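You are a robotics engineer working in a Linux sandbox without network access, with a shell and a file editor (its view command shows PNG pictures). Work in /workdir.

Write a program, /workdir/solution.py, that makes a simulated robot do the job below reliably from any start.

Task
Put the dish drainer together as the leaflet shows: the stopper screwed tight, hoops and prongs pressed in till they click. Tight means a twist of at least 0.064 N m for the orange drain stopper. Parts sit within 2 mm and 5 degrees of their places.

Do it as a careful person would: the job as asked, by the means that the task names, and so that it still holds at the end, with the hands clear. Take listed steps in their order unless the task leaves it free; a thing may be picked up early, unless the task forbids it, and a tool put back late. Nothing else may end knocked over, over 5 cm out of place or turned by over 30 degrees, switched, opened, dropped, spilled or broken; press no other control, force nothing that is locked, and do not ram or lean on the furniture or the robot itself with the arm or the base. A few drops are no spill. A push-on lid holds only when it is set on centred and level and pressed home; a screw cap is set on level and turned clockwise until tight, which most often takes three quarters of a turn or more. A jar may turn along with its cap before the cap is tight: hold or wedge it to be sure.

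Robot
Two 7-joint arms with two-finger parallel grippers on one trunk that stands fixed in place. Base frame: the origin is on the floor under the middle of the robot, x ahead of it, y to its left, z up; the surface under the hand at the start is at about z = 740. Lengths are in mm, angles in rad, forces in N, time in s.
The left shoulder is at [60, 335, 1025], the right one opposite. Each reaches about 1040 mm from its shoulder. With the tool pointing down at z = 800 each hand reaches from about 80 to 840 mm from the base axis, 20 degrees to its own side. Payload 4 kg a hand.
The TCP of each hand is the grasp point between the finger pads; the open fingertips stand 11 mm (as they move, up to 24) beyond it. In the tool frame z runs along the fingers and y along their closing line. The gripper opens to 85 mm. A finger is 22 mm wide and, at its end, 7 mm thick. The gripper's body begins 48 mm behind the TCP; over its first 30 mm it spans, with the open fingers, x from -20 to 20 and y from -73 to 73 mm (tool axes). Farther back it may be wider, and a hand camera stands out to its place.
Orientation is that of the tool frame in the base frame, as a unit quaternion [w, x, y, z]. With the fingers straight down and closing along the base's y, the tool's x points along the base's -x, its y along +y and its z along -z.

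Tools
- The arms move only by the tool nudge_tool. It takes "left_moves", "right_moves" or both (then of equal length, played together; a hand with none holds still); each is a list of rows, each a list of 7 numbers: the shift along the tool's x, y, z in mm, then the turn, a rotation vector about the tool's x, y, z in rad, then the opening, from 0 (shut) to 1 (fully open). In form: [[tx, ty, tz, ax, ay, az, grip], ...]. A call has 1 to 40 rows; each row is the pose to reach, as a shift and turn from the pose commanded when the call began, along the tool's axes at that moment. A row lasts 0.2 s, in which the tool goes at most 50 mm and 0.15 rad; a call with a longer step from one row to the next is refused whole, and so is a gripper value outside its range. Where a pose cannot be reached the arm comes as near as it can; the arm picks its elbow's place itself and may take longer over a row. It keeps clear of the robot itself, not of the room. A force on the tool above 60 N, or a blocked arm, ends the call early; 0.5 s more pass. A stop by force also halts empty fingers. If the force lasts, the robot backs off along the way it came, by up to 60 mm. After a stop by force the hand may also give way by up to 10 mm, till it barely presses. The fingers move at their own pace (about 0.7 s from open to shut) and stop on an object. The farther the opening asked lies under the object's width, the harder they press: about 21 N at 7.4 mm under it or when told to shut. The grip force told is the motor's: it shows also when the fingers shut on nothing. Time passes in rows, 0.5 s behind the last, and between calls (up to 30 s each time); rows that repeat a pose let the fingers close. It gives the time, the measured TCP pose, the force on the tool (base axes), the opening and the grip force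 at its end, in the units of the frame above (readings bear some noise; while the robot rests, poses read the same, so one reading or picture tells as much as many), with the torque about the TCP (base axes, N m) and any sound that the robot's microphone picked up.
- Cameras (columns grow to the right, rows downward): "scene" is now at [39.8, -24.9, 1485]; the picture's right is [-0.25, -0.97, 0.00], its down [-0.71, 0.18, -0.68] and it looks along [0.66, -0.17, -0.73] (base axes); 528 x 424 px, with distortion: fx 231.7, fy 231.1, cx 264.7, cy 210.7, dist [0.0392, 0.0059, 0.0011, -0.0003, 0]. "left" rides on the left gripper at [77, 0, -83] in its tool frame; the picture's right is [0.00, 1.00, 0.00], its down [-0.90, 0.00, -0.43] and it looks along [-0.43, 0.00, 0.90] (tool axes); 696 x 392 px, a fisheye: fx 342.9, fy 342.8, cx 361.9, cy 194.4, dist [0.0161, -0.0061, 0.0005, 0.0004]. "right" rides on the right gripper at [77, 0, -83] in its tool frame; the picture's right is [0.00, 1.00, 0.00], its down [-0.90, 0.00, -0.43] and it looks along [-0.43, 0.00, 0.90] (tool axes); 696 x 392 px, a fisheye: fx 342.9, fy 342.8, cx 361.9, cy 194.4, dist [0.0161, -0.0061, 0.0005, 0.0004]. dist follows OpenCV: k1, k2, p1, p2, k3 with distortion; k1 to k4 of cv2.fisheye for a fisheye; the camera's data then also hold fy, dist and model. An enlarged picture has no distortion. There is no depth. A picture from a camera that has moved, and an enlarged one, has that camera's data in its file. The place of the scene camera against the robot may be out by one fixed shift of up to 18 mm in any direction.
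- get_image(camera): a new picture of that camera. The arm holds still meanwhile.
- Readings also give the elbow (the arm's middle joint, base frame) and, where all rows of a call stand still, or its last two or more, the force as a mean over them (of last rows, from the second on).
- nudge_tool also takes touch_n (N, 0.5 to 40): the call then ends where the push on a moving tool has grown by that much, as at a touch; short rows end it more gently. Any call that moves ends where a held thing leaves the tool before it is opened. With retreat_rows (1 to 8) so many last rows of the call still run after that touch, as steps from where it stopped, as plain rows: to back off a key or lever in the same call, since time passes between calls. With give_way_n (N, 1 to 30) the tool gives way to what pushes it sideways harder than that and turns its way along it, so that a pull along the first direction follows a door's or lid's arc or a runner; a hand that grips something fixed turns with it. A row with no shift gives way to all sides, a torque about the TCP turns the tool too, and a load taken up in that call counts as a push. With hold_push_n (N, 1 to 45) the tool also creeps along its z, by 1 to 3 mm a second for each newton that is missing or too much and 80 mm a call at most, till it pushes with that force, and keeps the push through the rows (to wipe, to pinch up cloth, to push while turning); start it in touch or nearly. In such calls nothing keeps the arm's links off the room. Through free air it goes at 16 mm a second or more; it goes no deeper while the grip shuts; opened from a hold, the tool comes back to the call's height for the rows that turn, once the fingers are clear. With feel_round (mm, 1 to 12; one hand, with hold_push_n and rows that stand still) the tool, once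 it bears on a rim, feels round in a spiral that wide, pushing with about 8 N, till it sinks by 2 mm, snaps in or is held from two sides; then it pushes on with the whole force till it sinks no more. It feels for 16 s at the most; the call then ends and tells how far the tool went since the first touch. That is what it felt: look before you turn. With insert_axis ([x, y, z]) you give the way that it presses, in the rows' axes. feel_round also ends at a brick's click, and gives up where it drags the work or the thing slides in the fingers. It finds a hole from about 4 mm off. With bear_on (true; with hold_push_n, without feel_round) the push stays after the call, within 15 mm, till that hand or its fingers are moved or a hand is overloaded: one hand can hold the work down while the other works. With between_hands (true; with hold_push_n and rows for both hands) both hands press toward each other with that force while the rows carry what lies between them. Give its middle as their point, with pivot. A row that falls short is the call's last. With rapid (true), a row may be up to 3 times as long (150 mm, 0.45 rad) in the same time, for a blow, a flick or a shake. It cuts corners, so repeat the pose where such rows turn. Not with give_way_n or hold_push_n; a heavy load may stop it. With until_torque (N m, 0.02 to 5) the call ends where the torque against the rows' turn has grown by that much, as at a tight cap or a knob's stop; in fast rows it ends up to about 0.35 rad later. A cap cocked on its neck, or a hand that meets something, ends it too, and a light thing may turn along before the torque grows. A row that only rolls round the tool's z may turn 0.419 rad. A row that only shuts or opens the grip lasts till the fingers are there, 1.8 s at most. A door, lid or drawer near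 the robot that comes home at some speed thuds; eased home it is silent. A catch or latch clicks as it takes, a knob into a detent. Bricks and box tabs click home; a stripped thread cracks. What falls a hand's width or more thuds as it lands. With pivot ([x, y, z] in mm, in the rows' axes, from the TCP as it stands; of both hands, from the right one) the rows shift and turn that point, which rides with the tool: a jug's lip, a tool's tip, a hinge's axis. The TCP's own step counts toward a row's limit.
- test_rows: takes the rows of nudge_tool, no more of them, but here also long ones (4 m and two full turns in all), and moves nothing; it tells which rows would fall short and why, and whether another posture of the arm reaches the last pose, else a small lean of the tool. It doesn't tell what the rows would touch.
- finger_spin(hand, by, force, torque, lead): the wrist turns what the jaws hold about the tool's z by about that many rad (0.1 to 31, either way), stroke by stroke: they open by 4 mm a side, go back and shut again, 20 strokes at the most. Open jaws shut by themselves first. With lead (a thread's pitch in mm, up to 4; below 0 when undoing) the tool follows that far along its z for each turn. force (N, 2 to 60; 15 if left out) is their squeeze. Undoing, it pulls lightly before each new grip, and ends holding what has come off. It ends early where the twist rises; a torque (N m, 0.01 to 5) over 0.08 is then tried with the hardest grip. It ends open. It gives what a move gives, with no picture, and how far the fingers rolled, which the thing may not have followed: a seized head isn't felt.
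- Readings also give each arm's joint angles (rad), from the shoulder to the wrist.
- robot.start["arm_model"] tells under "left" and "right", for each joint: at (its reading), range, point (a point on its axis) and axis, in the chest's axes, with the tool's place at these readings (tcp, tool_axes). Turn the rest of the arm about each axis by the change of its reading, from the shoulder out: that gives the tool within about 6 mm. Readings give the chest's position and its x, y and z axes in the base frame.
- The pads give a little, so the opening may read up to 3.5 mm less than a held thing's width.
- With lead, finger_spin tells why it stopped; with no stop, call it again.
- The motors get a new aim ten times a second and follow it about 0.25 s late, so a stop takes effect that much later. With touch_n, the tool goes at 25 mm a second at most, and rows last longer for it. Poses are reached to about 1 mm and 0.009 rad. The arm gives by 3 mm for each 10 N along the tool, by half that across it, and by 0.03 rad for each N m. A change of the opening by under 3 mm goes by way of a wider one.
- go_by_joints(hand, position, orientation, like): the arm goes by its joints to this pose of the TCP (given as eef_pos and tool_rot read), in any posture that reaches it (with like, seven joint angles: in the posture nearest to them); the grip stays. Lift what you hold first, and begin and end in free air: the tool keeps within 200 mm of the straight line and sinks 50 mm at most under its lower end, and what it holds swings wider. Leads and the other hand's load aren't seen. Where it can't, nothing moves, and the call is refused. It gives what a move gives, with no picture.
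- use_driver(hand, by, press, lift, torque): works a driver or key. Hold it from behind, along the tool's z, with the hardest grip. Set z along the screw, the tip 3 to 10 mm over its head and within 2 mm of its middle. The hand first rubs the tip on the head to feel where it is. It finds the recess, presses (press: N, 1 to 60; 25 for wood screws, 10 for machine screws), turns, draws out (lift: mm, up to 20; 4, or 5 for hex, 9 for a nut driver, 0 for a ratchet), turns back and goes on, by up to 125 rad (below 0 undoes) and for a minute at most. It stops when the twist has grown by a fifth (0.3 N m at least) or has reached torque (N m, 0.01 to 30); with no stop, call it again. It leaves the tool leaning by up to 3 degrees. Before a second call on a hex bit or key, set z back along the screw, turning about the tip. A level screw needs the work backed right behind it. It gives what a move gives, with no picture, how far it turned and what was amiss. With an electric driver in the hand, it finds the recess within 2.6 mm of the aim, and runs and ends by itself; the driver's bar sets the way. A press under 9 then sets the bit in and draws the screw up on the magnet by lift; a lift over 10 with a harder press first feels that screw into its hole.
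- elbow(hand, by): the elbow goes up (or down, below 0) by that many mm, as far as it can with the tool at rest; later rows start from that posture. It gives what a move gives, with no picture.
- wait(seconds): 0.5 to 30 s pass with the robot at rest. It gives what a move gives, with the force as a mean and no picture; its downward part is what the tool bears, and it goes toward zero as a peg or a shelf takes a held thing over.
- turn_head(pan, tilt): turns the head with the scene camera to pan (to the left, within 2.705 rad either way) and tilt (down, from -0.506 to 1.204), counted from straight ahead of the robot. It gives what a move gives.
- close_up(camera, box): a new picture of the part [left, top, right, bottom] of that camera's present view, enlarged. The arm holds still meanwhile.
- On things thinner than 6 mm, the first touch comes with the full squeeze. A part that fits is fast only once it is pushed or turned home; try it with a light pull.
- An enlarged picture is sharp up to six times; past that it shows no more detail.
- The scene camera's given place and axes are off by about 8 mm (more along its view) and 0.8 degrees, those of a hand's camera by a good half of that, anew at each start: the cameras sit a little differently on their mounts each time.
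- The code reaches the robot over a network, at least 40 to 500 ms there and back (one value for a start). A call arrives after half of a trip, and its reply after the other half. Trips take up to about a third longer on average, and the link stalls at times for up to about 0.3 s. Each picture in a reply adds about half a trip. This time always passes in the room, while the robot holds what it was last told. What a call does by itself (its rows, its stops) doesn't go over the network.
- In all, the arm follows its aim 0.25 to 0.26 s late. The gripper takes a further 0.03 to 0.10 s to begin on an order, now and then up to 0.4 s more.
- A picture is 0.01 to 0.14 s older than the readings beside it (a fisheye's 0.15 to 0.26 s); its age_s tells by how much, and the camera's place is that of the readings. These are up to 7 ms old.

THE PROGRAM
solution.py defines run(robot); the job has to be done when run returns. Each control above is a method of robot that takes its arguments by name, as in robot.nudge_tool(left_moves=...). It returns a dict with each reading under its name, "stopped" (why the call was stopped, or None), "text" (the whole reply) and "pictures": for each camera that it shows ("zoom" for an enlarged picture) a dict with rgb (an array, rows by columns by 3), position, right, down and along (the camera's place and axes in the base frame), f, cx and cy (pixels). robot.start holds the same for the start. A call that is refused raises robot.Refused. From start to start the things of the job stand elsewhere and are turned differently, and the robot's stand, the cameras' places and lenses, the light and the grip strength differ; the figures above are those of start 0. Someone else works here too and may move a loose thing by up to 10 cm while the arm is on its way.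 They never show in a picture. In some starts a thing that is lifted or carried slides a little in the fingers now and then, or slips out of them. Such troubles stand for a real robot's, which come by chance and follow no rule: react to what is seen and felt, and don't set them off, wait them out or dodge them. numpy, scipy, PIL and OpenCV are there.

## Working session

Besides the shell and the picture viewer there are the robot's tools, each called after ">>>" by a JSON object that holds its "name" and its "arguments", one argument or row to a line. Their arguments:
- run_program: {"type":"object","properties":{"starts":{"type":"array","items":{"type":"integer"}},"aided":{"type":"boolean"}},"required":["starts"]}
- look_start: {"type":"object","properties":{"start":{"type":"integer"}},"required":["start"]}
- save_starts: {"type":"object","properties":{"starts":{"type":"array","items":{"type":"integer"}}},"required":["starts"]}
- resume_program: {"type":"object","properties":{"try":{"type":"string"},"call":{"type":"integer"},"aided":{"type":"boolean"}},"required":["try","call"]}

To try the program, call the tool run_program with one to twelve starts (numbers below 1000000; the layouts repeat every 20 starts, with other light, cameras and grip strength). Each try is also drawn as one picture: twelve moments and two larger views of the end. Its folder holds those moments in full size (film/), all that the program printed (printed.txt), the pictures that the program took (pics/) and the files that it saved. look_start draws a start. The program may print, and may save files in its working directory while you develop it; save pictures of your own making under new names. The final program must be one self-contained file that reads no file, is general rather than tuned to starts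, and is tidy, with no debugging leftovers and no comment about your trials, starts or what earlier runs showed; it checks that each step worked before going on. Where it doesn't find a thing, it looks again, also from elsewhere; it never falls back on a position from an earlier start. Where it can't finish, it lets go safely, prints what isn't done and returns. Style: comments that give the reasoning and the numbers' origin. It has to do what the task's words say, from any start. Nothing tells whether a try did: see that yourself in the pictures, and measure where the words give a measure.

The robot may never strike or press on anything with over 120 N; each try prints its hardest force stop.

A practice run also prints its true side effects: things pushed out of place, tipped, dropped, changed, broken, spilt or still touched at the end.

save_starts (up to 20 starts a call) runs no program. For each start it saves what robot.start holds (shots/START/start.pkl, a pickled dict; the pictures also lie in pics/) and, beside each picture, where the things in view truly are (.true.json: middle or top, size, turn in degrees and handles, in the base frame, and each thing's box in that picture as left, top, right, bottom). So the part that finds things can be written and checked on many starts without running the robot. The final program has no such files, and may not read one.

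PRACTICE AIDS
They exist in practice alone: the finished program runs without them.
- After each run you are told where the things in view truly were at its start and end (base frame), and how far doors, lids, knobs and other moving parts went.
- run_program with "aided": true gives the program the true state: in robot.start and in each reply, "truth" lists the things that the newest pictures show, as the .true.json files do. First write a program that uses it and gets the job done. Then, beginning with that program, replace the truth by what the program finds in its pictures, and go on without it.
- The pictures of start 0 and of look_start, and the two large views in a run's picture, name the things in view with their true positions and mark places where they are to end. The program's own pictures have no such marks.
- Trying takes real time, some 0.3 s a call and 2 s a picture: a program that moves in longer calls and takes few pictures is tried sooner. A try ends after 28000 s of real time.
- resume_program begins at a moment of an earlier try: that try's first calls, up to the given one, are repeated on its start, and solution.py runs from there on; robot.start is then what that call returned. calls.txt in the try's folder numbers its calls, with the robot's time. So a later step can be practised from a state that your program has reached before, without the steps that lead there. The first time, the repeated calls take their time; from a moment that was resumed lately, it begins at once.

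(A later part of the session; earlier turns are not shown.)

```bash
cd /workdir; cat dev/p5_plan.py; cat dev/debug.py
```

```text
# ---------------------------------------------------------------------------- the scene

TABLE = 740.0       # from the task; the base's fitted pose gives it more exactly
TRAVEL = 128.0      # the hand and its load travel this high; a prong in its stand reaches 105


class Scene:
    """What is known to be where."""

    def __init__(self):
        self.base = None
        self.fitted = []        # the parts that are in place, with poses in the base's frame
        self.loose = []
        self.obstacles = []     # the boards, and the left hand while it holds a part
        self.plan = None        # the table as the last survey showed it
        self.headroom = TRAVEL

    @property
    def table(self):
        return TABLE if self.base is None else self.base[2, 3]

    def parts(self, without=None):
        return ([Thing(model, self.base @ T) for model, T in self.fitted]
                + [part for part in self.loose if part is not without])

    def replace(self, part, *by):
        self.loose = [other for other in self.loose if other is not part] + list(by)

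    def points(self, without=None):
        things = [Thing(BASE, self.base), *self.obstacles, *self.parts(without)]
        return np.vstack([apply(T, model.skin) for model, T in things])

    def trespass(self, T):
        """How many mm the hand at T stands out toward the leaflet or the wall on the right.

        The leaflet leans back by 27 degrees, is 265 high, and may begin right behind the base."""
        x, y, z = (apply(T, HAND_CORNERS) - (0, 0, self.table)).T
        back = T[0, 3] + 40
        if self.base is not None:
            back = max(back, apply(self.base, BASE.corners)[:, 0].max() + 15)
        return max(((x - back - 0.5 * z) * (z < 290)).max(), min(T[1, 3] - 120, -680) - y.min(), 0)

    def strain(self, T):
        """The cost of a pose of the tool; infinite if the arm can't take it."""
        q = joints_for(T)
        wrist = T[:3, 3] - HAND * T[:3, 2]
        if q is None or wrist[0] < 170:     # that is where the trunk begins
            return math.inf
        room = min((q - JOINT_LOW).min(), (JOINT_HIGH - q).min())
        return math.inf if room < 0 else angle(T[:3, 2], -Z) ** 2 + max(0.3 - room, 0) + self.trespass(T) / 40

    def raised(self, T, load=(), height=None):
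        """T, lifted till the hand and its load (points in the tool frame) are that high."""
        lowest = apply(T, np.vstack([HAND_CORNERS, *load]))[:, 2].min()
        return shift(0, 0, max(self.table + (height or self.headroom) - lowest, 0)) @ T

    def free(self, T, gap, points, margin):
        """Whether the hand can come straight down to T without meeting the table or the points."""
        boxes = hand_boxes(gap)
        boxes += np.where(np.arange(len(boxes)) < 4, margin, margin + 3)[:, None, None] * np.array([-1, 1])
        up = np.where(abs(T[2, :3]) < 1e-6, 1e-6, T[2, :3])
        for box in boxes:
            corners = apply(T, block(*box))
            low, high = corners.min(0), corners.max(0)
            if low[2] < self.table - 1:
                return False
            near = points[(points > low).all(1) & (points[:, :2] < high[:2]).all(1)]
            # The heights of the hand at which each point is between each pair of the box's sides.
            heights = (apply(inv(T), near)[:, :, None] - box) / up[:, None]
            if (heights.max(2).min(1) > np.maximum(heights.min(2).max(1), 0)).any():
                return False
        return True

    def bare_spots(self, near, radius):
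        """Places of bare table with that much room round them, nearest first and well apart."""
        plan, step = self.plan, 6.0
        grid = np.stack(np.meshgrid(np.arange(200, 700, step), np.arange(-750, 250, step), indexing='ij'), -1)
        wood = plan.at(plan.wood, grid) > 0.5
        taken = np.clip(((self.points()[:, :2] - grid[0, 0]) / step).astype(int), 0, np.array(wood.shape) - 1)
        wood[tuple(taken.T)] = wood[[0, -1]] = wood[:, [0, -1]] = False
        room = step * cv2.distanceTransform(wood.astype(np.uint8), cv2.DIST_L2, 5)
        found = []
        for spot in sorted(grid[room > min(radius, 0.9 * room.max())], key=lambda p: np.linalg.norm(p - near[:2])):
            if all(np.linalg.norm(spot - other) > 90 for other in found):
                found.append(spot)
        return found[:3]


# ---------------------------------------------------------------------------- planning a grip

# tool: the tool's pose in the part's frame.  width: the part's, between the pads.
Grasp = namedtuple('Grasp', 'tool width cost')
# Where the gripped point lies on the pad (across it, and from its tip), and that place's cost.
PAD_SPOTS = ((0, 14, 0.0), (0, 7, 0.2), (4, 5.5, 0.4), (-4, 5.5, 0.4), (0, 4, 0.5),
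             (7, 4, 0.7), (-7, 4, 0.7), (0, 2, 1.0), (0, -1, 1.5))
FIRM = 0.65     # a slender part is pressed in only with a grasp that costs less than this


def grasps(point, closing, width, cost=0.0):
    """Grasps of one point, with the hand anywhere round the line along which it closes."""
    toward = X if closing is Z else -Z
    frame = pose(np.stack([np.cross(closing, toward), closing, toward], 1), point)
    return [Grasp(frame @ turn(Y * tilt) @ shift(-across, 0, depth - fingertip(width)), width,
                  cost + extra + 0.5 * min(abs(tilt), 1))
            for tilt in np.arange(-165, 181, 15) * DEG for across, depth, extra in PAD_SPOTS]


# The first point of each part is the one for a part that stands upright.
GRASPS = {model: sorted(itertools.chain(*lists), key=lambda grasp: grasp.cost) for model, lists in {
    STOPPER: [grasps((0, 0, 20.5), Y, 25.5), grasps((0, 0, 5), Y, 11.6, 0.7), grasps((0, 0, 14), Z, 28, 1.0)],
    PRONG: [grasps((0, 0, 74), Y, 13), grasps((0, 0, 63), Y, 13.3, 0.1), grasps((0, 0, 85), Y, 12.8, 0.7)],
    HOOP: [grasps((0, 0, 80), Y, 8), grasps((40, 0, 39), X, 8, 0.7), grasps((-40, 0, 39), X, 8, 0.7),
           grasps((0, 0, 80), Z, 8, 0.9)],
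    HOLDER: [grasps((0, 0, 59), X, 48), grasps((0, 0, 36), X, 48, 0.5), grasps((22.7, 0, 36), Z, 72, 1.0)],
    DIVIDER: [grasps((0, 0, 87), Y, 2.4), grasps((0, 0, 52), X, 41.6, 0.7), grasps((0, 0, 80), X, 28, 1.5)],
}.items()}

# pose: the part's, where the hand goes to.  gap: the opening on the way in or out.
Stop = namedtuple('Stop', 'cost pose gap')


def turnings(model, T):
    """The poses in which the part looks as it does at T; a round one's begin with y level."""
    if model.round and abs(T[2, 2]) < 0.95:
        level = unit(np.cross(Z, T[:3, 2]))
        T = pose(np.stack([np.cross(level, T[:3, 2]), level, T[:3, 2]], 1), T[:3, 3])
    return [T @ S for S in model.turns]


def best_stop(scene, model, poses, points, gaps, grasp, now):
    """The cheapest of the part's poses at which the hand fits, with this grasp; or None.

    `gaps` are the openings to try, as room beside the part.  `now` is where the tool is."""
    options = []
    for P in poses:
        T = P @ grasp.tool
        if T[2, 2] < -0.45 and abs(T[2, 1]) < 0.5:      # leaning 63 degrees at most, closing about level
            cost = scene.strain(T)
            if cost < math.inf:
                top = scene.raised(T, [apply(inv(grasp.tool), model.corners)])
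                short = np.linalg.norm(within_reach(top) - top)
                if short < 15:
                    options.append((cost + short / 30 + 0.02 * (1 - T[:3, 0] @ now[:3, 0]), P))
    found = []
    for cost, P in sorted(options, key=lambda option: option[0]):
        if found and cost > min(stop.cost for stop in found):
            break
        T = P @ grasp.tool
        if scene.free(T, grasp.width, points, 1.0):
            for k, (room, margin) in enumerate(gaps):
                gap = min(grasp.width + 2 * room, FULL_OPENING)
                if scene.free(T, gap, points, margin):
                    found.append(Stop(cost + 0.25 * k, P, gap))
                    break
    return min(found, key=lambda stop: stop.cost, default=None)


# Room beside the part and margin to other things: ample if that can be had, else tight.
PICK_GAPS = ((8, 6.0), (8, 2.5), (4, 1.5), (2.2, 0.8))
DROP_GAPS = ((5, 5.0), (2.2, 0.8))


def plan_pick(scene, part, onward, now):
    """The cheapest (grasp, stop) to pick the part up; onward(grasp, now) gives its next stop."""
    model, points = part.model, scene.points(without=part)
    poses, best, limit = turnings(*part), None, math.inf
    for grasp in GRASPS[model]:
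        if grasp.cost >= limit:
            break
        if hand_meets(apply(inv(grasp.tool), model.skin), grasp.width + 4):
            continue
        pick = best_stop(scene, model, poses, points, PICK_GAPS, grasp, now)
        if pick and grasp.cost + pick.cost < limit:
            drop = onward(grasp, pick.pose @ grasp.tool)
            if drop and grasp.cost + pick.cost + drop.cost < limit:
                best, limit = (grasp, pick), grasp.cost + pick.cost + drop.cost
    return best


def hand_meets(points, gap, margin=0.0):
    """Whether any of the points, given in the tool frame, is within the margin of the hand."""
    boxes, points = hand_boxes(gap), points[:, None]
    return ((points > boxes[:, :, 0] - margin) & (points < boxes[:, :, 1] + margin)).all(2).any()


# A slender part that lies flat can't be stood up on the table, so the left hand holds it upright
# in the air, like a vice: level, from the left, by one of these (point, width)s.
VICE = np.array([400.0, 0.0, 215.0])    # the part's foot, over the table; the cameras hang 100 lower
VICE_HOLDS = {PRONG: [((0, 0, 34), 14.2)], HOOP: [((40, 0, 34), 8), ((-40, 0, 34), 8)], DIVIDER: [((0, 0, 18), 41.6)]}
VICE_ROOM = 30.0
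LEFT_HAND = Model('left hand', None, [block(*box) for box in hand_boxes(40)], 8.0)


def vice_hold(scene, model, right):
    """The left tool's pose, away from the right tool's, and the part's width there."""
    foot = VICE + scene.table * Z
    point, width = max(VICE_HOLDS[model], key=lambda hold: np.linalg.norm(foot + hold[0] - right[:3, 3]))
    return pose(np.stack([-Z, X, -Y], 1), foot + point) @ shift(0, 0, 14 - fingertip(width)), width


def vice_stop(scene, model, grasp, _now):
    """The part's pose in the vice at which the right hand can offer it best; or None."""
    options, gap = [], min(grasp.width + 16, FULL_OPENING)
    for S in model.turns:
        P = shift(VICE + scene.table * Z) @ S
        T = P @ grasp.tool
        if scene.strain(T) < math.inf and np.linalg.norm(within_reach(scene.raised(T)) - T) < 5:
            left, _ = vice_hold(scene, model, T)
            if not hand_meets(apply(inv(T) @ left, LEFT_HAND.skin), gap, 2.0):
                options.append(Stop(0.2 * (1 - T[1, 2]), P, gap))
    return min(options, key=lambda stop: stop.cost, default=None)


def view_pose(scene, point, roll, slant, distance, load):
    """A pose from which the camera sees the point, as near to that roll and slant as may be.

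    The slant is the hand's lean toward the camera's side.  The point is seen 0.2 rad above the
    picture's middle, clear of the fingers, and so from 14 degrees more than the slant."""
    aim = apply(MOUNT, distance * np.array([0, -math.sin(0.2), math.cos(0.2)]))
    yaw = roll - math.pi + math.atan2(*(point - SHOULDER)[1::-1])
    best, limit = None, math.inf
    changes = itertools.product(np.arange(-5, 6) * 0.15, np.arange(-5, 6) * 0.15, (0, 0.4, -0.4, 0.8, -0.8))
    for change in sorted(changes, key=lambda c: math.hypot(c[0], c[1], c[2] / 2)):
        cost = 4 * math.hypot(change[0], change[1], change[2] / 2)
        if cost > limit:
            break
        lean = change[:2] - slant * np.array([math.cos(yaw + change[2]), math.sin(yaw + change[2])])
        if np.linalg.norm(lean) < 0.9:
            T = scene.raised(hand_pose(point, lean, yaw + change[2]) @ shift(-aim), load)
            cost += scene.strain(T) + np.linalg.norm(within_reach(T) - T) / 30
            if cost < limit and abs(roll_of(T) - roll) < 1.6:
                best, limit = T, cost
    return best


# ======== dev only
import resource, pickle, time as _time, traceback, builtins
_LOG = open('log.txt', 'w')
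_STATE = dict(t=0.0, pic=0, truth={}, rec=[], depth=0, calls=0)
def log(*a):
    builtins.print(f'[{_STATE["calls"]:4d} {_STATE["t"]:6.1f}]', *a, file=_LOG, flush=True)
def print(*a):
    log('PRINT', *a)
    if not str(a[0]).startswith('  '): builtins.print(f'[{_STATE["calls"]} {_STATE["t"]:.0f}s]', *a)
def _p(T, m=None):
    c = T[:3, 3] if m is None else apply(T, m.centre)
    return f'{np.round(c, 1).tolist()} tilt {angle(T[:3, 2], Z if m else -Z) / DEG:.1f} yaw {(yaw_of(T) if m else yaw_of(inv(swing(-Z, T[:3, 2])) @ T @ DOWN)) / DEG:.1f}'
def read_pose(reply, side):
    w, x, y, z = reply[side + '_tool_rot']
    return pose(Rotation.from_quat([x, y, z, w]).as_matrix(), reply[side + '_eef_pos'])
def _truth(m, T):
    c = apply(T, m.centre); best = None
    for t in _STATE['truth']:
        if m.name in t['name'] and 'board' not in t['name'] and (best is None or np.linalg.norm(c - t['centre']) < np.linalg.norm(c - best['centre'])): best = t
    return '' if best is None else f' | err {np.round(c - best["centre"], 1).tolist()} true tilt {best.get("tilt")} yaw {best.get("yaw")}'
class _Proxy:
    def __init__(self, robot):
        self._r = robot; self.start = robot.start; self.Refused = robot.Refused
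    def __getattr__(self, name):
        f = getattr(self._r, name)
        def g(**k):
            o = f(**k); _STATE['calls'] += 1
            if 'truth' in o and o.get('pictures'):
                _STATE['truth'] = o['truth'] or []; _STATE['rec'].append(dict(truth=_STATE['truth'], call=_STATE['calls']))
            for p in o.get('pictures', {}).values():
                p['call'] = _STATE['calls']
            if 't' in o:
                _STATE['t'] = o['t']
            if 'right_eef_pos' in o and name != 'wait':
                sd = 'left' if 'left_moves' in k else 'right'
                opts = {a: b for a, b in k.items() if 'moves' not in a and a != 'insert_axis'}
                heard = [l for l in o['text'].split('\n') if l.startswith('heard') or l.startswith('felt') or 'short' in l]
                log('    ', name[:5], len(k.get(sd + '_moves', [])), opts or '', sd[0].upper(), _p(read_pose(o, sd)), 'F', o[sd + '_wrist_force'], 'gap', o[sd + '_finger_gap'], 'q', np.round(o[sd + '_joint angles'], 1).tolist(), (o['stopped'] or '').replace(' (right hand)', '').replace('; the commanded pose is now the measured one', '').replace('the force on the tool changed by as much as was asked', 'TOUCH')[:150], heard or '')
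            return o
        return g
_shot_init = Shot.__init__
def _init(self, picture, gap, *a):
    _shot_init(self, picture, gap, *a); self.call = picture.get('call', 0)
Shot.__init__ = _init
_refine = refine
def refine(model, T, shots, sigma, reaches, others=(), axes=np.eye(4), centre=None):
    P, q = _refine(model, T, shots, sigma, reaches, others, axes, centre)
    if not _STATE['depth']:
        log('  fit', model.name, 'pics', [s.call for s in shots], 'q %.2f' % q, 'moved %.1f' % np.linalg.norm(apply(P - T, model.corners), axis=1).max(), _p(P, model), _truth(model, P))
        _STATE['rec'].append(dict(model=model.name, T=T, P=P, q=q, sigma=sigma, reaches=reaches, axes=axes, centre=centre, others=[(m.name, U) for m, U in others],
                                  shots=[(s.call, s.gap, inv(s.given) @ s.frame, s.tint) for s in shots]))
    return P, q
_find_parts = find_parts
def find_parts(model, count, shots, low, high, known, plan, stands=(), guesses=()):
    _STATE['depth'] += 1; t = _time.process_time()
    F = _find_parts(model, count, shots, low, high, known, plan, stands, guesses); _STATE['depth'] -= 1
    if count: log('find', model.name, len(F), 'of', count, 'pics', [s.call for s in shots][-3:], '%.1fs' % (_time.process_time() - t), 'rss', resource.getrusage(resource.RUSAGE_SELF).ru_maxrss // 1024)
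    for f in F: log('     ', _p(f.pose, model), _truth(model, f.pose) if len(shots) < 4 else '')
    _STATE['rec'].append(dict(find=model.name, count=count, low=low, high=high, others=[(m.name, U) for m, U in known], found=[f.pose for f in F], stands=stands, guesses=guesses,
                              shots=[(s.call, s.gap, inv(s.given) @ s.frame, s.tint) for s in shots]))
    return F
_calibrate = calibrate
def calibrate(T, shots):
    r = _calibrate(T, shots); log('calibrate', np.round(r[0][:3, 3], 1), np.round(rotvec(r[0]), 4), _p(r[1], BASE), np.round(r[2], 2), _truth(BASE, r[1])); return r
_plan_pick = plan_pick
def plan_pick(scene, part, onward, now):
    t = _time.process_time(); r = _plan_pick(scene, part, onward, now)
    log('plan', part.model.name, _p(part.pose, part.model), getattr(onward, 'func', onward).__name__, '%.1fs' % (_time.process_time() - t), None if r is None else f'grasp {np.round(r[0].tool[:3, 3], 1).tolist()} tilt {angle(r[0].tool[:3, 2], -Z) / DEG:.0f} cost {r[0].cost:.2f} pick {r[1].cost:.2f} gap {r[1].gap}')
    return r
for _n in ('survey', 'find_base', 'study', 'take', 'deliver', 'insert', 'fasten', 'put_down', 'screw', 'look_again', 'install', 'finish', 'regrip', 'in_place', 'hand_over', 'take_from_vice'):
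    if hasattr(Job, _n):
        def _wrap(f, n):
            def g(self, *a, **k):
                log('==', n, self.step.model.name if len(self.scene.fitted) < 13 else ''); return f(self, *a, **k)
            return g
        setattr(Job, _n, _wrap(getattr(Job, _n), _n))
_track_held = Job.track_held
def _th(self, shots):
    _track_held(self, shots)
    self.gripped, self.width = inv(self.grasp.tool), self.grasp.width
    m = self.held.model; tool = shots[0].tool; c = apply(tool @ self.held.pose, m.centre)
    ts = [t for t in _STATE['truth'] if m.name in t['name'] and 'board' not in t['name']]
    t = min(ts, key=lambda t: np.linalg.norm(c - t['centre'])) if ts else None
    if t:
        e = apply(inv(tool), t['centre']); P = tool @ self.gripped
        log('  HELD', m.name, 'true-gripped', np.round(e - apply(self.gripped, m.centre), 1).tolist(), 'true-est', np.round(e - apply(self.held.pose, m.centre), 1).tolist(), 'tilt true', t.get('tilt'), 'gripped %.1f est %.1f' % (angle(P[:3, 2], Z) / DEG, angle((tool @ self.held.pose)[:3, 2], Z) / DEG))
    _STATE['rec'].append(dict(held=m.name, gripped=self.gripped, est=self.held.pose, width=self.width, true=t, others=[(k.name, U) for k, U in self.scene.parts()], shots=[(s.call, s.gap, inv(s.given) @ s.frame, s.tint) for s in shots]))
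Job.track_held = _th
_survey = Job.survey
def _sv(self, wide):
    _survey(self, wide); _STATE['rec'].append(dict(base=self.scene.base))
    for b in self.scene.obstacles: log('board', b.model.name, _p(b.pose, b.model))
Job.survey = _sv
_run = run
def run(robot):
    try: _run(_Proxy(robot))
    except Exception: log(traceback.format_exc()); builtins.print(traceback.format_exc()[-1500:])
    finally: pickle.dump(_STATE['rec'], open('rec.pkl', 'wb')); log('END')
```

>>> {"name": "run_program", "arguments": {
  "starts": [60,61],
  "aided": true
}}

```text
start 60: the program ran to its end; ended at 1801 s after 1116 calls; force stops 0; side effects: none; picture: runs/016_start60/film.png
truly, at the start (base frame, mm): teal drainer base middle [699.0, -230.0, 751.0], turned 67.0 degrees; white cutlery holder middle [752.0, -513.0, 781.0], turned 131.0 degrees; orange cutlery divider middle [562.0, -495.0, 793.0], turned -88.0 degrees; white plate hoop middle [612.0, 214.0, 791.0], turned -85.0 degrees; white plate hoop middle [615.0, 172.0, 791.0], turned -85.0 degrees; white plate hoop middle [619.0, 130.0, 791.0], turned -85.0 degrees; white plate hoop middle [622.0, 88.0, 791.0], turned -85.0 degrees; white plate hoop middle [625.0, 46.0, 791.0], turned -85.0 degrees; white plate hoop middle [629.0, 4.0, 791.0], turned -85.0 degrees; orange glass prong middle [518.0, 191.0, 797.0], turned 95.0 degrees; orange glass prong middle [523.0, 131.0, 797.0], turned 95.0 degrees; orange glass prong middle [528.0, 72.0, 797.0], turned 95.0 degrees; orange glass prong middle [533.0, 12.0, 797.0], turned 95.0 degrees; orange drain stopper middle [489.0, -401.0, 754.0], turned 13.0 degrees; hoop board middle [585.0, 106.0, 750.0], turned -85.0 degrees; dish cloth middle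 [566.0, 444.0, 740.0], its own corners [[438.0, 574.0, 741.0], [434.0, 325.0, 741.0], [687.0, 318.0, 741.0], [691.0, 568.0, 741.0]], 100% lying open
truly, at the end (base frame, mm): teal drainer base middle [699.0, -230.0, 751.0], turned 67.0 degrees; white cutlery holder middle [525.0, -140.0, 776.0], turned 67.0 degrees; orange cutlery divider middle [562.0, -495.0, 793.0], turned -88.0 degrees; white plate hoop middle [612.0, 214.0, 791.0], turned -85.0 degrees; white plate hoop middle [615.0, 172.0, 791.0], turned -85.0 degrees; white plate hoop middle [619.0, 130.0, 791.0], turned -85.0 degrees; white plate hoop middle [622.0, 88.0, 791.0], turned -85.0 degrees; white plate hoop middle [682.0, -359.0, 787.0], turned -113.0 degrees; white plate hoop middle [639.0, -67.0, 759.0], turned -36.0 degrees; orange glass prong middle [518.0, 191.0, 797.0], turned 95.0 degrees; orange glass prong middle [523.0, 131.0, 797.0], turned 95.0 degrees; orange glass prong middle [528.0, 72.0, 797.0], turned 95.0 degrees; orange glass prong middle [596.0, -307.0, 793.0], turned 86.0 degrees; orange drain stopper middle [489.0, -401.0, 754.0], turned 13.0 degrees; hoop board middle [585.0, 106.0, 750.0], turned -85.0 degrees
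[70 120s] Looking again: the hoop has left the fingers.
[144 248s] Looking again: the hoop has left the fingers.
[236 400s] Looking again: the prong has left the fingers.
[332 551s] Looking again: no holder is seen where it can be gripped.
[390 662s] Looking again: no holder is seen where it can be gripped.
[458 795s] Looking again: the holder has left the fingers.
[556 905s] Looking again: no holder is seen where it can be gripped.
[652 1048s] Looking again: no holder is seen where it can be gripped.
[748 1189s] Looking again: no holder is seen where it can be gripped.
[850 1334s] Looking again: no holder is seen where it can be gripped.
[944 1473s] Looking again: no holder is seen where it can be gripped.
[1095 1764s] Looking again: the base is not where it was.
[1103 1776s] Looking again: the base is not where it was.
[1111 1788s] Looking again: the base is not where it was.
[1116 1801s] Not done: holder, divider, stopper, hoop, prong, prong, prong, hoop, hoop, hoop, hoop.

start 61: the program ran to its end; ended at 856 s after 423 calls; force stops 0; side effects: none; picture: runs/016_start61/film.png
truly, at the start (base frame, mm): teal drainer base middle [587.0, -243.0, 751.0], turned 83.0 degrees; white cutlery holder middle [368.0, -366.0, 776.0], turned -65.0 degrees; orange cutlery divider middle [429.0, -488.0, 793.0], turned -91.0 degrees; white plate hoop middle [544.0, 236.0, 791.0], turned -86.0 degrees; white plate hoop middle [547.0, 194.0, 791.0], turned -86.0 degrees; white plate hoop middle [550.0, 152.0, 791.0], turned -86.0 degrees; white plate hoop middle [553.0, 111.0, 791.0], turned -86.0 degrees; white plate hoop middle [556.0, 69.0, 791.0], turned -86.0 degrees; white plate hoop middle [559.0, 27.0, 791.0], turned -86.0 degrees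; orange glass prong middle [451.0, 215.0, 797.0], turned 94.0 degrees; orange glass prong middle [455.0, 155.0, 797.0], turned 94.0 degrees; orange glass prong middle [459.0, 95.0, 797.0], turned 94.0 degrees; orange glass prong middle [463.0, 35.0, 797.0], turned 94.0 degrees; orange drain stopper middle [618.0, -460.0, 754.0], turned 31.0 degrees; hoop board middle [517.0, 129.0, 750.0], turned -86.0 degrees; dish cloth middle [466.0, 444.0, 740.0], its own corners [[339.0, 574.0, 741.0], [334.0, 325.0, 741.0], [587.0, 318.0, 741.0], [591.0, 567.0, 741.0]], 100% lying open
truly, at the end (base frame, mm): teal drainer base middle [587.0, -244.0, 751.0], turned 83.0 degrees; white cutlery holder middle [368.0, -366.0, 776.0], turned -65.0 degrees; orange cutlery divider middle [429.0, -488.0, 793.0], turned -91.0 degrees; white plate hoop middle [544.0, 236.0, 791.0], turned -86.0 degrees; white plate hoop middle [547.0, 194.0, 791.0], turned -86.0 degrees; white plate hoop middle [550.0, 152.0, 791.0], turned -86.0 degrees; white plate hoop middle [553.0, 111.0, 791.0], turned -86.0 degrees; white plate hoop middle [556.0, 69.0, 791.0], turned -86.0 degrees; white plate hoop middle [606.0, -372.0, 787.0], turned -97.0 degrees; orange glass prong middle [451.0, 215.0, 797.0], turned 94.0 degrees; orange glass prong middle [455.0, 155.0, 797.0], turned 94.0 degrees; orange glass prong middle [459.0, 95.0, 797.0], turned 94.0 degrees; orange glass prong middle [399.0, -85.0, 788.0], turned 96.0 degrees; orange drain stopper middle [618.0, -460.0, 754.0], turned 31.0 degrees; hoop board middle [517.0, 129.0, 750.0], turned -86.0 degrees; dish cloth middle [466.0, 450.0, 741.0], its own corners [[351.0, 571.0, 741.0], [330.0, 339.0, 741.0], [578.0, 319.0, 741.0], [595.0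, 567.0, 741.0]], 100% lying open
[76 151s] Looking again: the hoop has left the fingers.
[175 333s] Looking again: the prong has left the fingers.
[272 541s] Looking again: the left hand met something.
[286 573s] Looking again: the left hand did not close on the prong.
[301 604s] Looking again: the left hand did not close on the prong.
[315 632s] Looking again: the left hand did not close on the prong.
[329 661s] Looking again: the left hand did not close on the prong.
[344 692s] Looking again: the left hand did not close on the prong.
[358 720s] Looking again: the left hand did not close on the prong.
[372 748s] Looking again: the left hand did not close on the prong.
[387 778s] Looking again: the left hand did not close on the prong.
[402 808s] Looking again: the left hand did not close on the prong.
[417 838s] Looking again: the left hand did not close on the prong.
[423 856s] Not done: prong, holder, divider, stopper, hoop, prong, prong, prong, hoop, hoop, hoop, hoop.
```

```bash
cd /workdir; cut -c1-260 runs/016_start61/log.txt | awk -F'[][ ]+' '$2>=175 && $2<=290' | grep -v "get_i\|close" | head -150
```

```text
[ 175  333.1]      nudge 2  R [496.2, -240.3, 954.2] tilt 0.3 yaw 139.1 F [-1.2, 0.1, -0.3] gap 0.3 q [0.5, 0.4, 0.4, 1.7, -0.2, 1.1, -0.7]  
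[ 175  333.1] PRINT Looking again: the prong has left the fingers.
[ 175  333.1] == look_again prong
[ 175  333.1] == survey prong
[ 175  333.1] == find_base prong
[ 176  335.1]      nudge 6  R [619.1, -262.3, 945.7] tilt 11.4 yaw 148.3 F [-0.2, 0.4, -0.4] gap 85.2 q [0.2, 0.8, 0.3, 1.0, -0.3, 1.6, -0.5]  
[ 179  336.3]   fit base pics [178, 179] q 0.74 moved 3.1 [588.4, -245.3, 751.4] tilt 0.0 yaw 83.1  | err [1.4, -2.3, 0.4] true tilt 0 yaw 83.0
[ 179  336.3]   fit base pics [178, 179] q 0.89 moved 2.7 [587.0, -243.6, 752.6] tilt 0.0 yaw 83.1  | err [-0.0, -0.6, 1.6] true tilt 0 yaw 83.0
[ 179  336.3]   fit base pics [178, 179] q 0.08 moved 4.0 [588.9, -242.9, 751.3] tilt 0.0 yaw -96.3  | err [1.9, 0.1, 0.3] true tilt 0 yaw 83.0
[ 180  340.5]      nudge 13  R [556.7, -324.6, 1014.5] tilt 14.3 yaw 69.3 F [0.3, 0.2, -0.6] gap 85.2 q [0.3, 0.5, 0.6, 1.5, -0.5, 1.3, -1.5]  
[ 181  341.9]      elbow 0 {'hand': 'right', 'by': 200} R [557.8, -324.3, 1014.1] tilt 14.2 yaw 69.4 F [-1.0, -0.4, -0.8] gap 85.2 q [0.2, 0.5, 0.5, 1.4, -0.5, 1.3, -1.5]  
[ 182  343.1]      nudge 2  R [556.5, -323.2, 1014.2] tilt 14.3 yaw 69.5 F [-0.8, -0.2, -0.9] gap 85.2 q [0.2, 0.4, 0.5, 1.5, -0.5, 1.3, -1.5]  
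[ 185  346.3]      nudge 4  R [469.1, -322.1, 1013.5] tilt 14.4 yaw 71.7 F [0.3, -0.2, -0.1] gap 85.2 q [0.2, 0.2, 0.5, 1.7, -0.4, 1.2, -1.5]  
[ 188  349.9]      nudge 6  R [402.6, -477.1, 1020.4] tilt 10.8 yaw 47.4 F [-0.1, 0.1, -0.7] gap 85.2 q [-0.0, 0.3, 0.7, 1.7, -0.3, 1.3, -1.5]  
[ 189  350.9]      elbow 0 {'hand': 'right', 'by': 200} R [402.8, -476.7, 1020.4] tilt 10.7 yaw 47.5 F [0.9, -0.6, -0.2] gap 85.2 q [-0.0, 0.3, 0.7, 1.7, -0.3, 1.3, -1.5]  
[ 190  352.1]      nudge 2  R [401.3, -476.3, 1019.4] tilt 10.8 yaw 47.5 F [-0.3, -0.6, -0.6] gap 85.2 q [-0.0, 0.3, 0.7, 1.7, -0.3, 1.3, -1.5]  
[ 193  355.9]      nudge 7  R [375.4, -658.2, 1016.7] tilt 14.0 yaw 23.6 F [-0.5, -0.6, 0.8] gap 85.2 q [-0.4, 0.4, 0.8, 1.6, -0.5, 1.3, -1.4]  
[ 194  357.3]      elbow 0 {'hand': 'right', 'by': 200} R [375.6, -657.9, 1016.8] tilt 14.0 yaw 23.7 F [-0.5, 0.3, -0.1] gap 85.2 q [-0.6, 0.4, 0.6, 1.6, -0.5, 1.3, -1.5]  
[ 195  358.4]      nudge 2  R [378.2, -656.6, 1014.5] tilt 14.4 yaw 23.6 F [0.5, 0.2, 0.4] gap 85.2 q [-0.5, 0.4, 0.6, 1.6, -0.5, 1.3, -1.5]  
[ 198  362.2]      nudge 7  R [561.5, -577.5, 1012.8] tilt 14.6 yaw 41.2 F [0.5, 0.2, 0.1] gap 85.2 q [-0.3, 0.6, 0.5, 1.2, -0.5, 1.4, -1.6]  
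[ 201  368.2]      nudge 17  R [554.1, -11.6, 1014.6] tilt 14.4 yaw 100.7 F [-0.1, 0.2, 0.8] gap 85.2 q [0.5, 0.6, 0.1, 1.1, -0.3, 1.4, -1.7]  
[ 204  374.2]      nudge 18  R [515.6, 92.7, 1027.2] tilt 6.4 yaw -139.3 F [-0.4, 0.2, -0.1] gap 85.2 q [0.7, 0.8, -0.2, 0.8, 0.2, 1.5, -0.1]  
[ 207  378.7]      nudge 10  R [580.3, -222.8, 1014.0] tilt 14.4 yaw -167.6 F [0.0, 0.4, 0.2] gap 85.2 q [0.2, 0.8, -0.1, 0.8, 0.1, 1.8, -0.0]  
[ 210  381.7]      nudge 3  R [629.2, -227.2, 1021.8] tilt 6.0 yaw -170.1 F [-0.4, 1.1, -0.5] gap 85.2 q [0.2, 0.8, -0.1, 0.8, 0.1, 1.7, -0.1]  
[ 213  385.8]      nudge 8  R [501.7, -431.4, 1014.4] tilt 14.5 yaw 167.6 F [0.0, -0.3, -0.4] gap 85.2 q [-0.2, 0.6, -0.0, 1.2, 0.0, 1.6, 0.0]  
[ 216  389.6]      nudge 7  R [663.2, -505.2, 1024.8] tilt 6.7 yaw 161.4 F [0.3, -0.5, -0.4] gap 85.2 q [-0.2, 0.9, 0.1, 0.4, 0.0, 1.8, -0.0]  
[ 219  393.5]      nudge 7  R [525.4, -633.9, 1020.5] tilt 11.7 yaw 144.3 F [-0.1, -0.5, 0.1] gap 85.2 q [-0.5, 0.8, 0.1, 0.8, 0.0, 1.7, -0.0]  
[ 222  399.4]      nudge 18  R [467.3, -538.3, 1013.0] tilt 14.3 yaw -95.6 F [0.1, 0.1, 0.5] gap 85.2 q [-0.6, 0.4, -0.4, 1.6, 0.4, 1.2, 1.6]  
[ 225  403.2]      nudge 7  R [433.0, -331.1, 1014.0] tilt 14.5 yaw -72.4 F [-0.8, 0.2, 0.4] gap 85.2 q [-0.2, 0.3, -0.5, 1.7, 0.4, 1.4, 1.5]  
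[ 226  405.1]      elbow 0 {'hand': 'right', 'by': 200} R [433.3, -331.3, 1014.0] tilt 14.5 yaw -72.4 F [-0.3, -0.4, -0.9] gap 85.2 q [0.1, 0.3, -0.1, 1.7, 0.3, 1.3, 1.6]  
[ 227  406.4]      nudge 2  R [432.7, -331.8, 1015.6] tilt 14.0 yaw -71.8 F [-0.3, 0.4, 0.6] gap 85.2 q [0.1, 0.3, -0.1, 1.7, 0.2, 1.3, 1.6]  
[ 230  410.1]      nudge 6  R [436.5, -175.8, 1015.2] tilt 14.7 yaw -47.6 F [0.4, -0.1, -0.1] gap 85.2 q [0.4, 0.2, -0.3, 1.7, 0.3, 1.2, 1.6]  
[ 233  413.3]      nudge 4  R [530.5, -178.8, 1013.4] tilt 14.4 yaw -49.7 F [0.1, 0.0, -0.1] gap 85.2 q [0.3, 0.4, -0.2, 1.5, 0.4, 1.2, 1.6]  
[ 236  417.7]      nudge 10  R [457.5, 107.1, 1015.1] tilt 14.0 yaw -19.1 F [-0.3, 0.1, 0.5] gap 85.2 q [0.8, 0.7, -0.4, 1.1, 0.5, 1.4, 1.7]  
[ 239  423.5]      nudge 17  R [612.5, -441.0, 1015.8] tilt 14.6 yaw -78.0 F [0.3, -0.3, 0.7] gap 85.2 q [-0.1, 0.6, -0.1, 1.2, 0.3, 1.3, 1.8]  
[ 241  424.7] find prong 4 of 4 pics [235, 238, 241] 6.6s rss 582
[ 241  424.7]       [459.2, 94.3, 798.6] tilt 0.0 yaw -85.5 
[ 241  424.7]       [454.9, 154.3, 798.5] tilt 0.0 yaw -86.1 
[ 241  424.7]       [450.7, 214.4, 798.6] tilt 0.0 yaw -85.6 
[ 241  424.7]       [576.1, -217.6, 754.2] tilt 91.9 yaw -94.1 
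[ 241  424.7] find hoop 5 of 5 pics [235, 238, 241] 1.6s rss 582
[ 241  424.7]       [547.4, 193.6, 792.3] tilt 0.0 yaw 3.5 
[ 241  424.7]       [550.6, 152.0, 792.8] tilt 0.0 yaw 4.2 
[ 241  424.7]       [556.0, 68.2, 792.1] tilt 0.0 yaw 3.7 
[ 241  424.7]       [544.6, 235.5, 792.6] tilt 0.0 yaw 3.7 
[ 241  424.7]       [553.4, 109.9, 792.7] tilt 0.0 yaw 3.7 
[ 241  424.7] find divider 1 of 1 pics [235, 238, 241] 5.9s rss 582
[ 241  424.7]       [429.0, -487.8, 794.6] tilt 0.0 yaw -91.9 
[ 241  424.7] find stopper 1 of 1 pics [235, 238, 241] 4.6s rss 582
[ 241  424.7]       [618.5, -461.1, 755.4] tilt 0.0 yaw -31.1 
[ 241  424.7] find holder 1 of 1 pics [235, 238, 241] 7.4s rss 582
[ 241  424.7]       [368.3, -366.0, 778.2] tilt 0.0 yaw -64.8 
[ 241  424.7] board hoop board [516.8, 124.4, 752.1] tilt 0.0 yaw -85.5
[ 241  424.7] board fittings board [488.6, -524.2, 756.1] tilt 0.0 yaw -85.5
[ 241  424.7] == take prong
[ 241  424.7] == study prong
[ 242  457.8]      nudge 10  R [535.8, -175.0, 905.8] tilt 25.7 yaw -47.0 F [0.1, 0.1, 0.6] gap 85.2 q [0.5, 0.5, -0.1, 1.7, 0.7, 0.9, 1.3]  
[ 245  464.6]      nudge 22  R [607.8, -205.2, 909.3] tilt 17.6 yaw -166.9 F [-0.3, 0.6, -0.1] gap 85.2 q [0.3, 1.0, 0.2, 0.8, -0.1, 1.7, 0.1]  
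[ 248  471.6]      nudge 23  R [559.0, -268.9, 905.4] tilt 25.3 yaw 72.3 F [0.6, -0.1, 0.3] gap 85.2 q [0.2, 0.6, 0.4, 1.7, -0.8, 1.0, -1.2]  
[ 250  472.8] find prong 1 of 1 pics [244, 247, 250] 1.1s rss 582
[ 250  472.8]       [576.1, -217.8, 753.9] tilt 91.7 yaw -94.0  | err [0.1, -0.8, 0.9] true tilt 92 yaw -103.0
[ 250  472.8] plan prong [576.1, -217.8, 753.9] tilt 91.7 yaw -94.0 to_place 2.2s None
[ 250  472.8] plan prong [576.1, -217.8, 753.9] tilt 91.7 yaw -94.0 vice_stop 0.9s grasp [19.9, 0.0, 81.0] tilt 90 cost 1.20 pick 0.28 gap 29
[ 251  482.6]      nudge 22  R [609.2, -219.4, 893.8] tilt 1.8 yaw 176.6 F [0.3, 0.0, 0.2] gap 28.9 q [0.3, 0.7, 0.2, 1.3, -0.2, 1.2, -0.1]  
[ 253  483.8]   fit prong pics [253] q 0.94 moved 0.8 [576.6, -217.7, 754.0] tilt 92.3 yaw -8.4  | err [0.6, -0.7, 1.0] true tilt 92 yaw -103.0
[ 253  483.8]   fit prong pics [244, 247, 250, 253] q 0.94 moved 0.4 [576.3, -217.7, 753.9] tilt 91.7 yaw -52.7  | err [0.3, -0.7, 0.9] true tilt 92 yaw -103.0
[ 254  488.9]      nudge 5 {'touch_n': 8} R [609.0, -219.0, 803.0] tilt 1.8 yaw 176.4 F [0.2, 0.0, 0.6] gap 28.9 q [0.3, 0.9, 0.2, 1.4, -0.2, 1.0, -0.1]  
[ 256  490.1]   fit prong pics [256] q 0.90 moved 0.3 [576.4, -217.7, 754.0] tilt 91.8 yaw -2.1  | err [0.4, -0.7, 1.0] true tilt 92 yaw -103.0
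[ 256  490.1]   fit prong pics [244, 247, 250, 253, 256] q 0.94 moved 0.3 [576.3, -217.7, 754.0] tilt 91.7 yaw -54.3  | err [0.3, -0.7, 1.0] true tilt 92 yaw -103.0
[ 257  492.3]      nudge 2 {'touch_n': 8} R [608.7, -218.9, 785.2] tilt 1.8 yaw 176.4 F [0.8, 0.2, -0.6] gap 28.9 q [0.3, 0.9, 0.2, 1.4, -0.2, 0.9, -0.1]  
[ 258  494.9]      nudge 9 {'touch_n': 4} R [610.0, -219.6, 768.7] tilt 1.8 yaw 176.4 F [-0.6, -1.4, 1.4] gap 28.9 q [0.3, 0.9, 0.2, 1.4, -0.2, 0.9, -0.1] stopped in row 9: TOUCH; the commanded pose now lies on the row's line, as far along as the tool got 
[ 259  496.5]      nudge 2  R [610.0, -219.4, 769.5] tilt 1.7 yaw 176.6 F [-0.2, 0.4, 1.7] gap 12.9 q [0.3, 0.9, 0.2, 1.4, -0.2, 0.9, -0.1]  
[ 259  496.5] == deliver prong
[ 260  499.2]      nudge 10  R [610.1, -220.1, 893.5] tilt 1.8 yaw 176.3 F [-0.5, 0.7, 0.2] gap 12.9 q [0.3, 0.7, 0.2, 1.3, -0.2, 1.2, -0.1]  
[ 260  499.2] == hand_over prong
[ 261  507.7]      nudge 38  R [404.1, -15.1, 1038.1] tilt 90.4 yaw -75.2 F [-0.1, 1.4, -0.6] gap 12.9 q [-0.5, 1.0, -0.9, 1.9, -1.0, 1.1, 2.5]  
[ 262  509.9]      elbow 0 {'hand': 'right', 'by': 200} R [403.0, -14.5, 1038.2] tilt 90.3 yaw -74.9 F [0.3, 0.7, -0.5] gap 12.9 q [-0.1, 0.8, -0.2, 1.9, -1.3, 1.5, 2.7]  
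[ 263  511.0]      nudge 2  R [404.1, -15.7, 1037.0] tilt 89.6 yaw -74.8 F [0.2, 0.9, -0.3] gap 12.9 q [-0.1, 0.8, -0.2, 1.9, -1.3, 1.5, 2.7]  
[ 266  512.3]   fit prong pics [265, 266] q 0.96 moved 1.6 [400.3, -0.3, 1003.7] tilt 0.5 yaw -75.1  | err [0.3, -2.3, 0.7] true tilt 0 yaw 96.0
[ 266  512.3]   fit prong pics [265, 266] q 0.88 moved 2.7 [400.0, 0.9, 1002.3] tilt 0.2 yaw -75.1  | err [-0.0, -1.1, -0.7] true tilt 0 yaw 96.0
[ 266  512.3]   HELD prong true-gripped [-0.5, 0.3, 3.2] true-est [-0.7, 0.3, 2.3] tilt true 0 gripped 0.4 est 0.5
[ 267  514.5]      nudge 25  L [341.8, 577.8, 1117.3] tilt 0.1 yaw -13.3 F [-0.2, -0.7, 0.2] gap 44.8 q [-1.5, 0.9, -2.1, 1.4, 0.9, 2.1, 3.1]  ['left hand out of reach, approached as far as the arm can: row 3 (row 3: joint 6, 7 at its end (1 is at the shoulder
[ 268  523.3]      nudge 40 {'touch_n': 8} L [361.5, 388.7, 1076.6] tilt 31.8 yaw -33.4 F [-0.5, -0.8, 0.1] gap 44.8 q [-1.4, 1.2, -2.4, 1.9, 0.8, 1.6, 2.9]  
[ 269  532.0]      nudge 40 {'touch_n': 8} L [378.5, 201.0, 1032.8] tilt 62.1 yaw -57.0 F [-0.5, -0.8, 0.9] gap 44.8 q [-1.1, 1.6, -2.3, 2.3, 1.1, 1.0, 2.9]  
[ 270  538.3]      nudge 40 {'touch_n': 8} L [397.1, 78.4, 1009.3] tilt 80.2 yaw -78.5 F [0.2, -0.6, -0.4] gap 44.8 q [-0.6, 2.1, -2.4, 2.3, 1.5, 1.1, 3.1] stopped in row 28 (left hand): the arm was blocked (upper arm on something outside) ['left hand out of r
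[ 271  539.5]      nudge 2  L [396.9, 78.0, 1009.6] tilt 80.3 yaw -78.4 F [0.2, 0.4, -0.3] gap 44.8 q [-0.6, 2.1, -2.4, 2.3, 1.5, 1.1, 3.1]  
[ 272  540.6]      nudge 29  L [399.6, 86.2, 1013.8] tilt 79.8 yaw -78.8 F [0.6, 0.2, 0.1] gap 44.8 q [-0.6, 2.1, -2.4, 2.3, 1.5, 1.2, 3.1] stopped in row 1 (left hand): the arm was blocked (upper arm on something outside) 
[ 272  540.6] PRINT Looking again: the left hand met something.
[ 272  540.6] == look_again prong
[ 272  540.6] == find_base prong
[ 273  545.5]      nudge 21  R [557.1, -219.6, 947.1] tilt 11.5 yaw -38.3 F [-0.8, -0.1, -1.2] gap 12.9 q [0.5, 0.5, 0.3, 1.6, 0.1, 1.0, 2.2]  
[ 276  546.9]   fit base pics [275, 276] q 0.78 moved 0.6 [586.7, -243.8, 752.5] tilt 0.0 yaw 83.1  | err [-0.3, 0.2, 1.5] true tilt 0 yaw 83.0
[ 276  546.9]   fit base pics [275, 276] q 0.99 moved 0.4 [587.0, -244.0, 752.2] tilt 0.0 yaw 83.0  | err [-0.0, 0.0, 1.2] true tilt 0 yaw 83.0
[ 276  546.9]   fit base pics [275, 276] q 0.09 moved 1.7 [587.1, -243.0, 751.8] tilt 0.0 yaw -97.2  | err [0.1, 1.0, 0.8] true tilt 0 yaw 83.0
[ 276  546.9] == deliver prong
[ 276  546.9] == hand_over prong
[ 277  552.8]      nudge 21  R [403.7, -15.3, 1037.3] tilt 89.2 yaw -75.1 F [0.1, -0.4, 0.1] gap 12.9 q [-0.1, 0.8, -0.2, 1.9, -1.3, 1.5, 2.7]  
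[ 280  554.1]   fit prong pics [279, 280] q 0.95 moved 1.1 [400.0, -0.1, 1002.4] tilt 0.3 yaw -75.1  | err [1.0, -2.1, 0.4] true tilt 1 yaw 96.0
[ 280  554.1]   fit prong pics [279, 280] q 0.92 moved 2.6 [399.6, 1.3, 1001.2] tilt 0.7 yaw -75.1  | err [0.6, -0.7, -0.8] true tilt 1 yaw 96.0
[ 280  554.1]   HELD prong true-gripped [-0.3, -0.5, 2.9] true-est [-0.3, -0.5, 2.3] tilt true 1 gripped 0.9 est 0.3
[ 281  557.1]      nudge 25  L [373.6, 303.0, 1057.0] tilt 45.0 yaw -84.3 F [-0.4, -1.3, -0.7] gap 44.8 q [-0.7, 1.7, -2.9, 1.9, 1.0, 2.1, 3.1]  ['left hand out of reach, approached as far as the arm can: row 6 (row 6: joint 6, 7 at its end (1 is at the should
[ 282  565.7]      nudge 40 {'touch_n': 8} L [389.7, 120.2, 1018.4] tilt 72.9 yaw -86.9 F [0.3, -0.4, -0.5] gap 44.8 q [-0.3, 2.1, -3.1, 2.2, 1.4, 1.8, 3.1]  ['left hand out of reach, approached as far as the arm can: row 39 (row 39: joint 3, 7 at its end (1 i
[ 283  567.9]      nudge 24 {'touch_n': 8} L [388.0, 109.1, 1020.6] tilt 73.7 yaw -87.5 F [-0.1, 0.2, 0.5] gap 44.8 q [-0.2, 2.2, -3.0, 2.2, 1.4, 1.8, 3.1]  ['left hand out of reach, approached as far as the arm can: row 3 (row 3: joint 2, 3, 7 at its end (1 i
[ 284  569.5]      nudge 2  L [388.6, 109.9, 1019.9] tilt 73.5 yaw -87.1 F [-0.3, -1.3, 0.7] gap 0.0 q [-0.2, 2.2, -3.1, 2.2, 1.4, 1.8, 3.1]  
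[ 285  571.0]      nudge 2  L [388.2, 109.2, 1019.3] tilt 73.4 yaw -86.9 F [-0.9, -0.1, 0.2] gap 44.0 q [-0.2, 2.2, -3.1, 2.2, 1.4, 1.8, 3.1]  
[ 286  573.0]      nudge 30  L [387.2, 133.0, 1025.1] tilt 73.7 yaw -86.1 F [-0.7, 0.1, 0.2] gap 44.0 q [-0.3, 2.1, -3.1, 2.2, 1.4, 1.8, 3.0]  ['left hand out of reach, approached as far as the arm can: row 2 (row 2: joint 3, 7 at its end (1 is at the shoulder
[ 286  573.0] == look_again prong
[ 286  573.0] == find_base prong
[ 287  578.2]      nudge 21  R [558.0, -220.8, 947.2] tilt 11.7 yaw -38.1 F [0.2, 1.3, 0.1] gap 12.9 q [0.5, 0.5, 0.2, 1.6, 0.1, 1.0, 2.2]  
[ 290  579.4]   fit base pics [289, 290] q 0.79 moved 0.7 [586.5, -243.5, 752.5] tilt 0.0 yaw 83.1  | err [-0.5, 0.5, 1.5] true tilt 0 yaw 83.0
[ 290  579.4]   fit base pics [289, 290] q 0.98 moved 0.4 [586.7, -243.7, 752.4] tilt 0.0 yaw 83.0  | err [-0.3, 0.3, 1.4] true tilt 0 yaw 83.0
[ 290  579.4]   fit base pics [289, 290] q 0.09 moved 1.4 [587.1, -242.5, 752.2] tilt 0.0 yaw -97.0  | err [0.1, 1.5, 1.2] true tilt 0 yaw 83.0
[ 290  579.4] == deliver prong
[ 290  579.4] == hand_over prong
```

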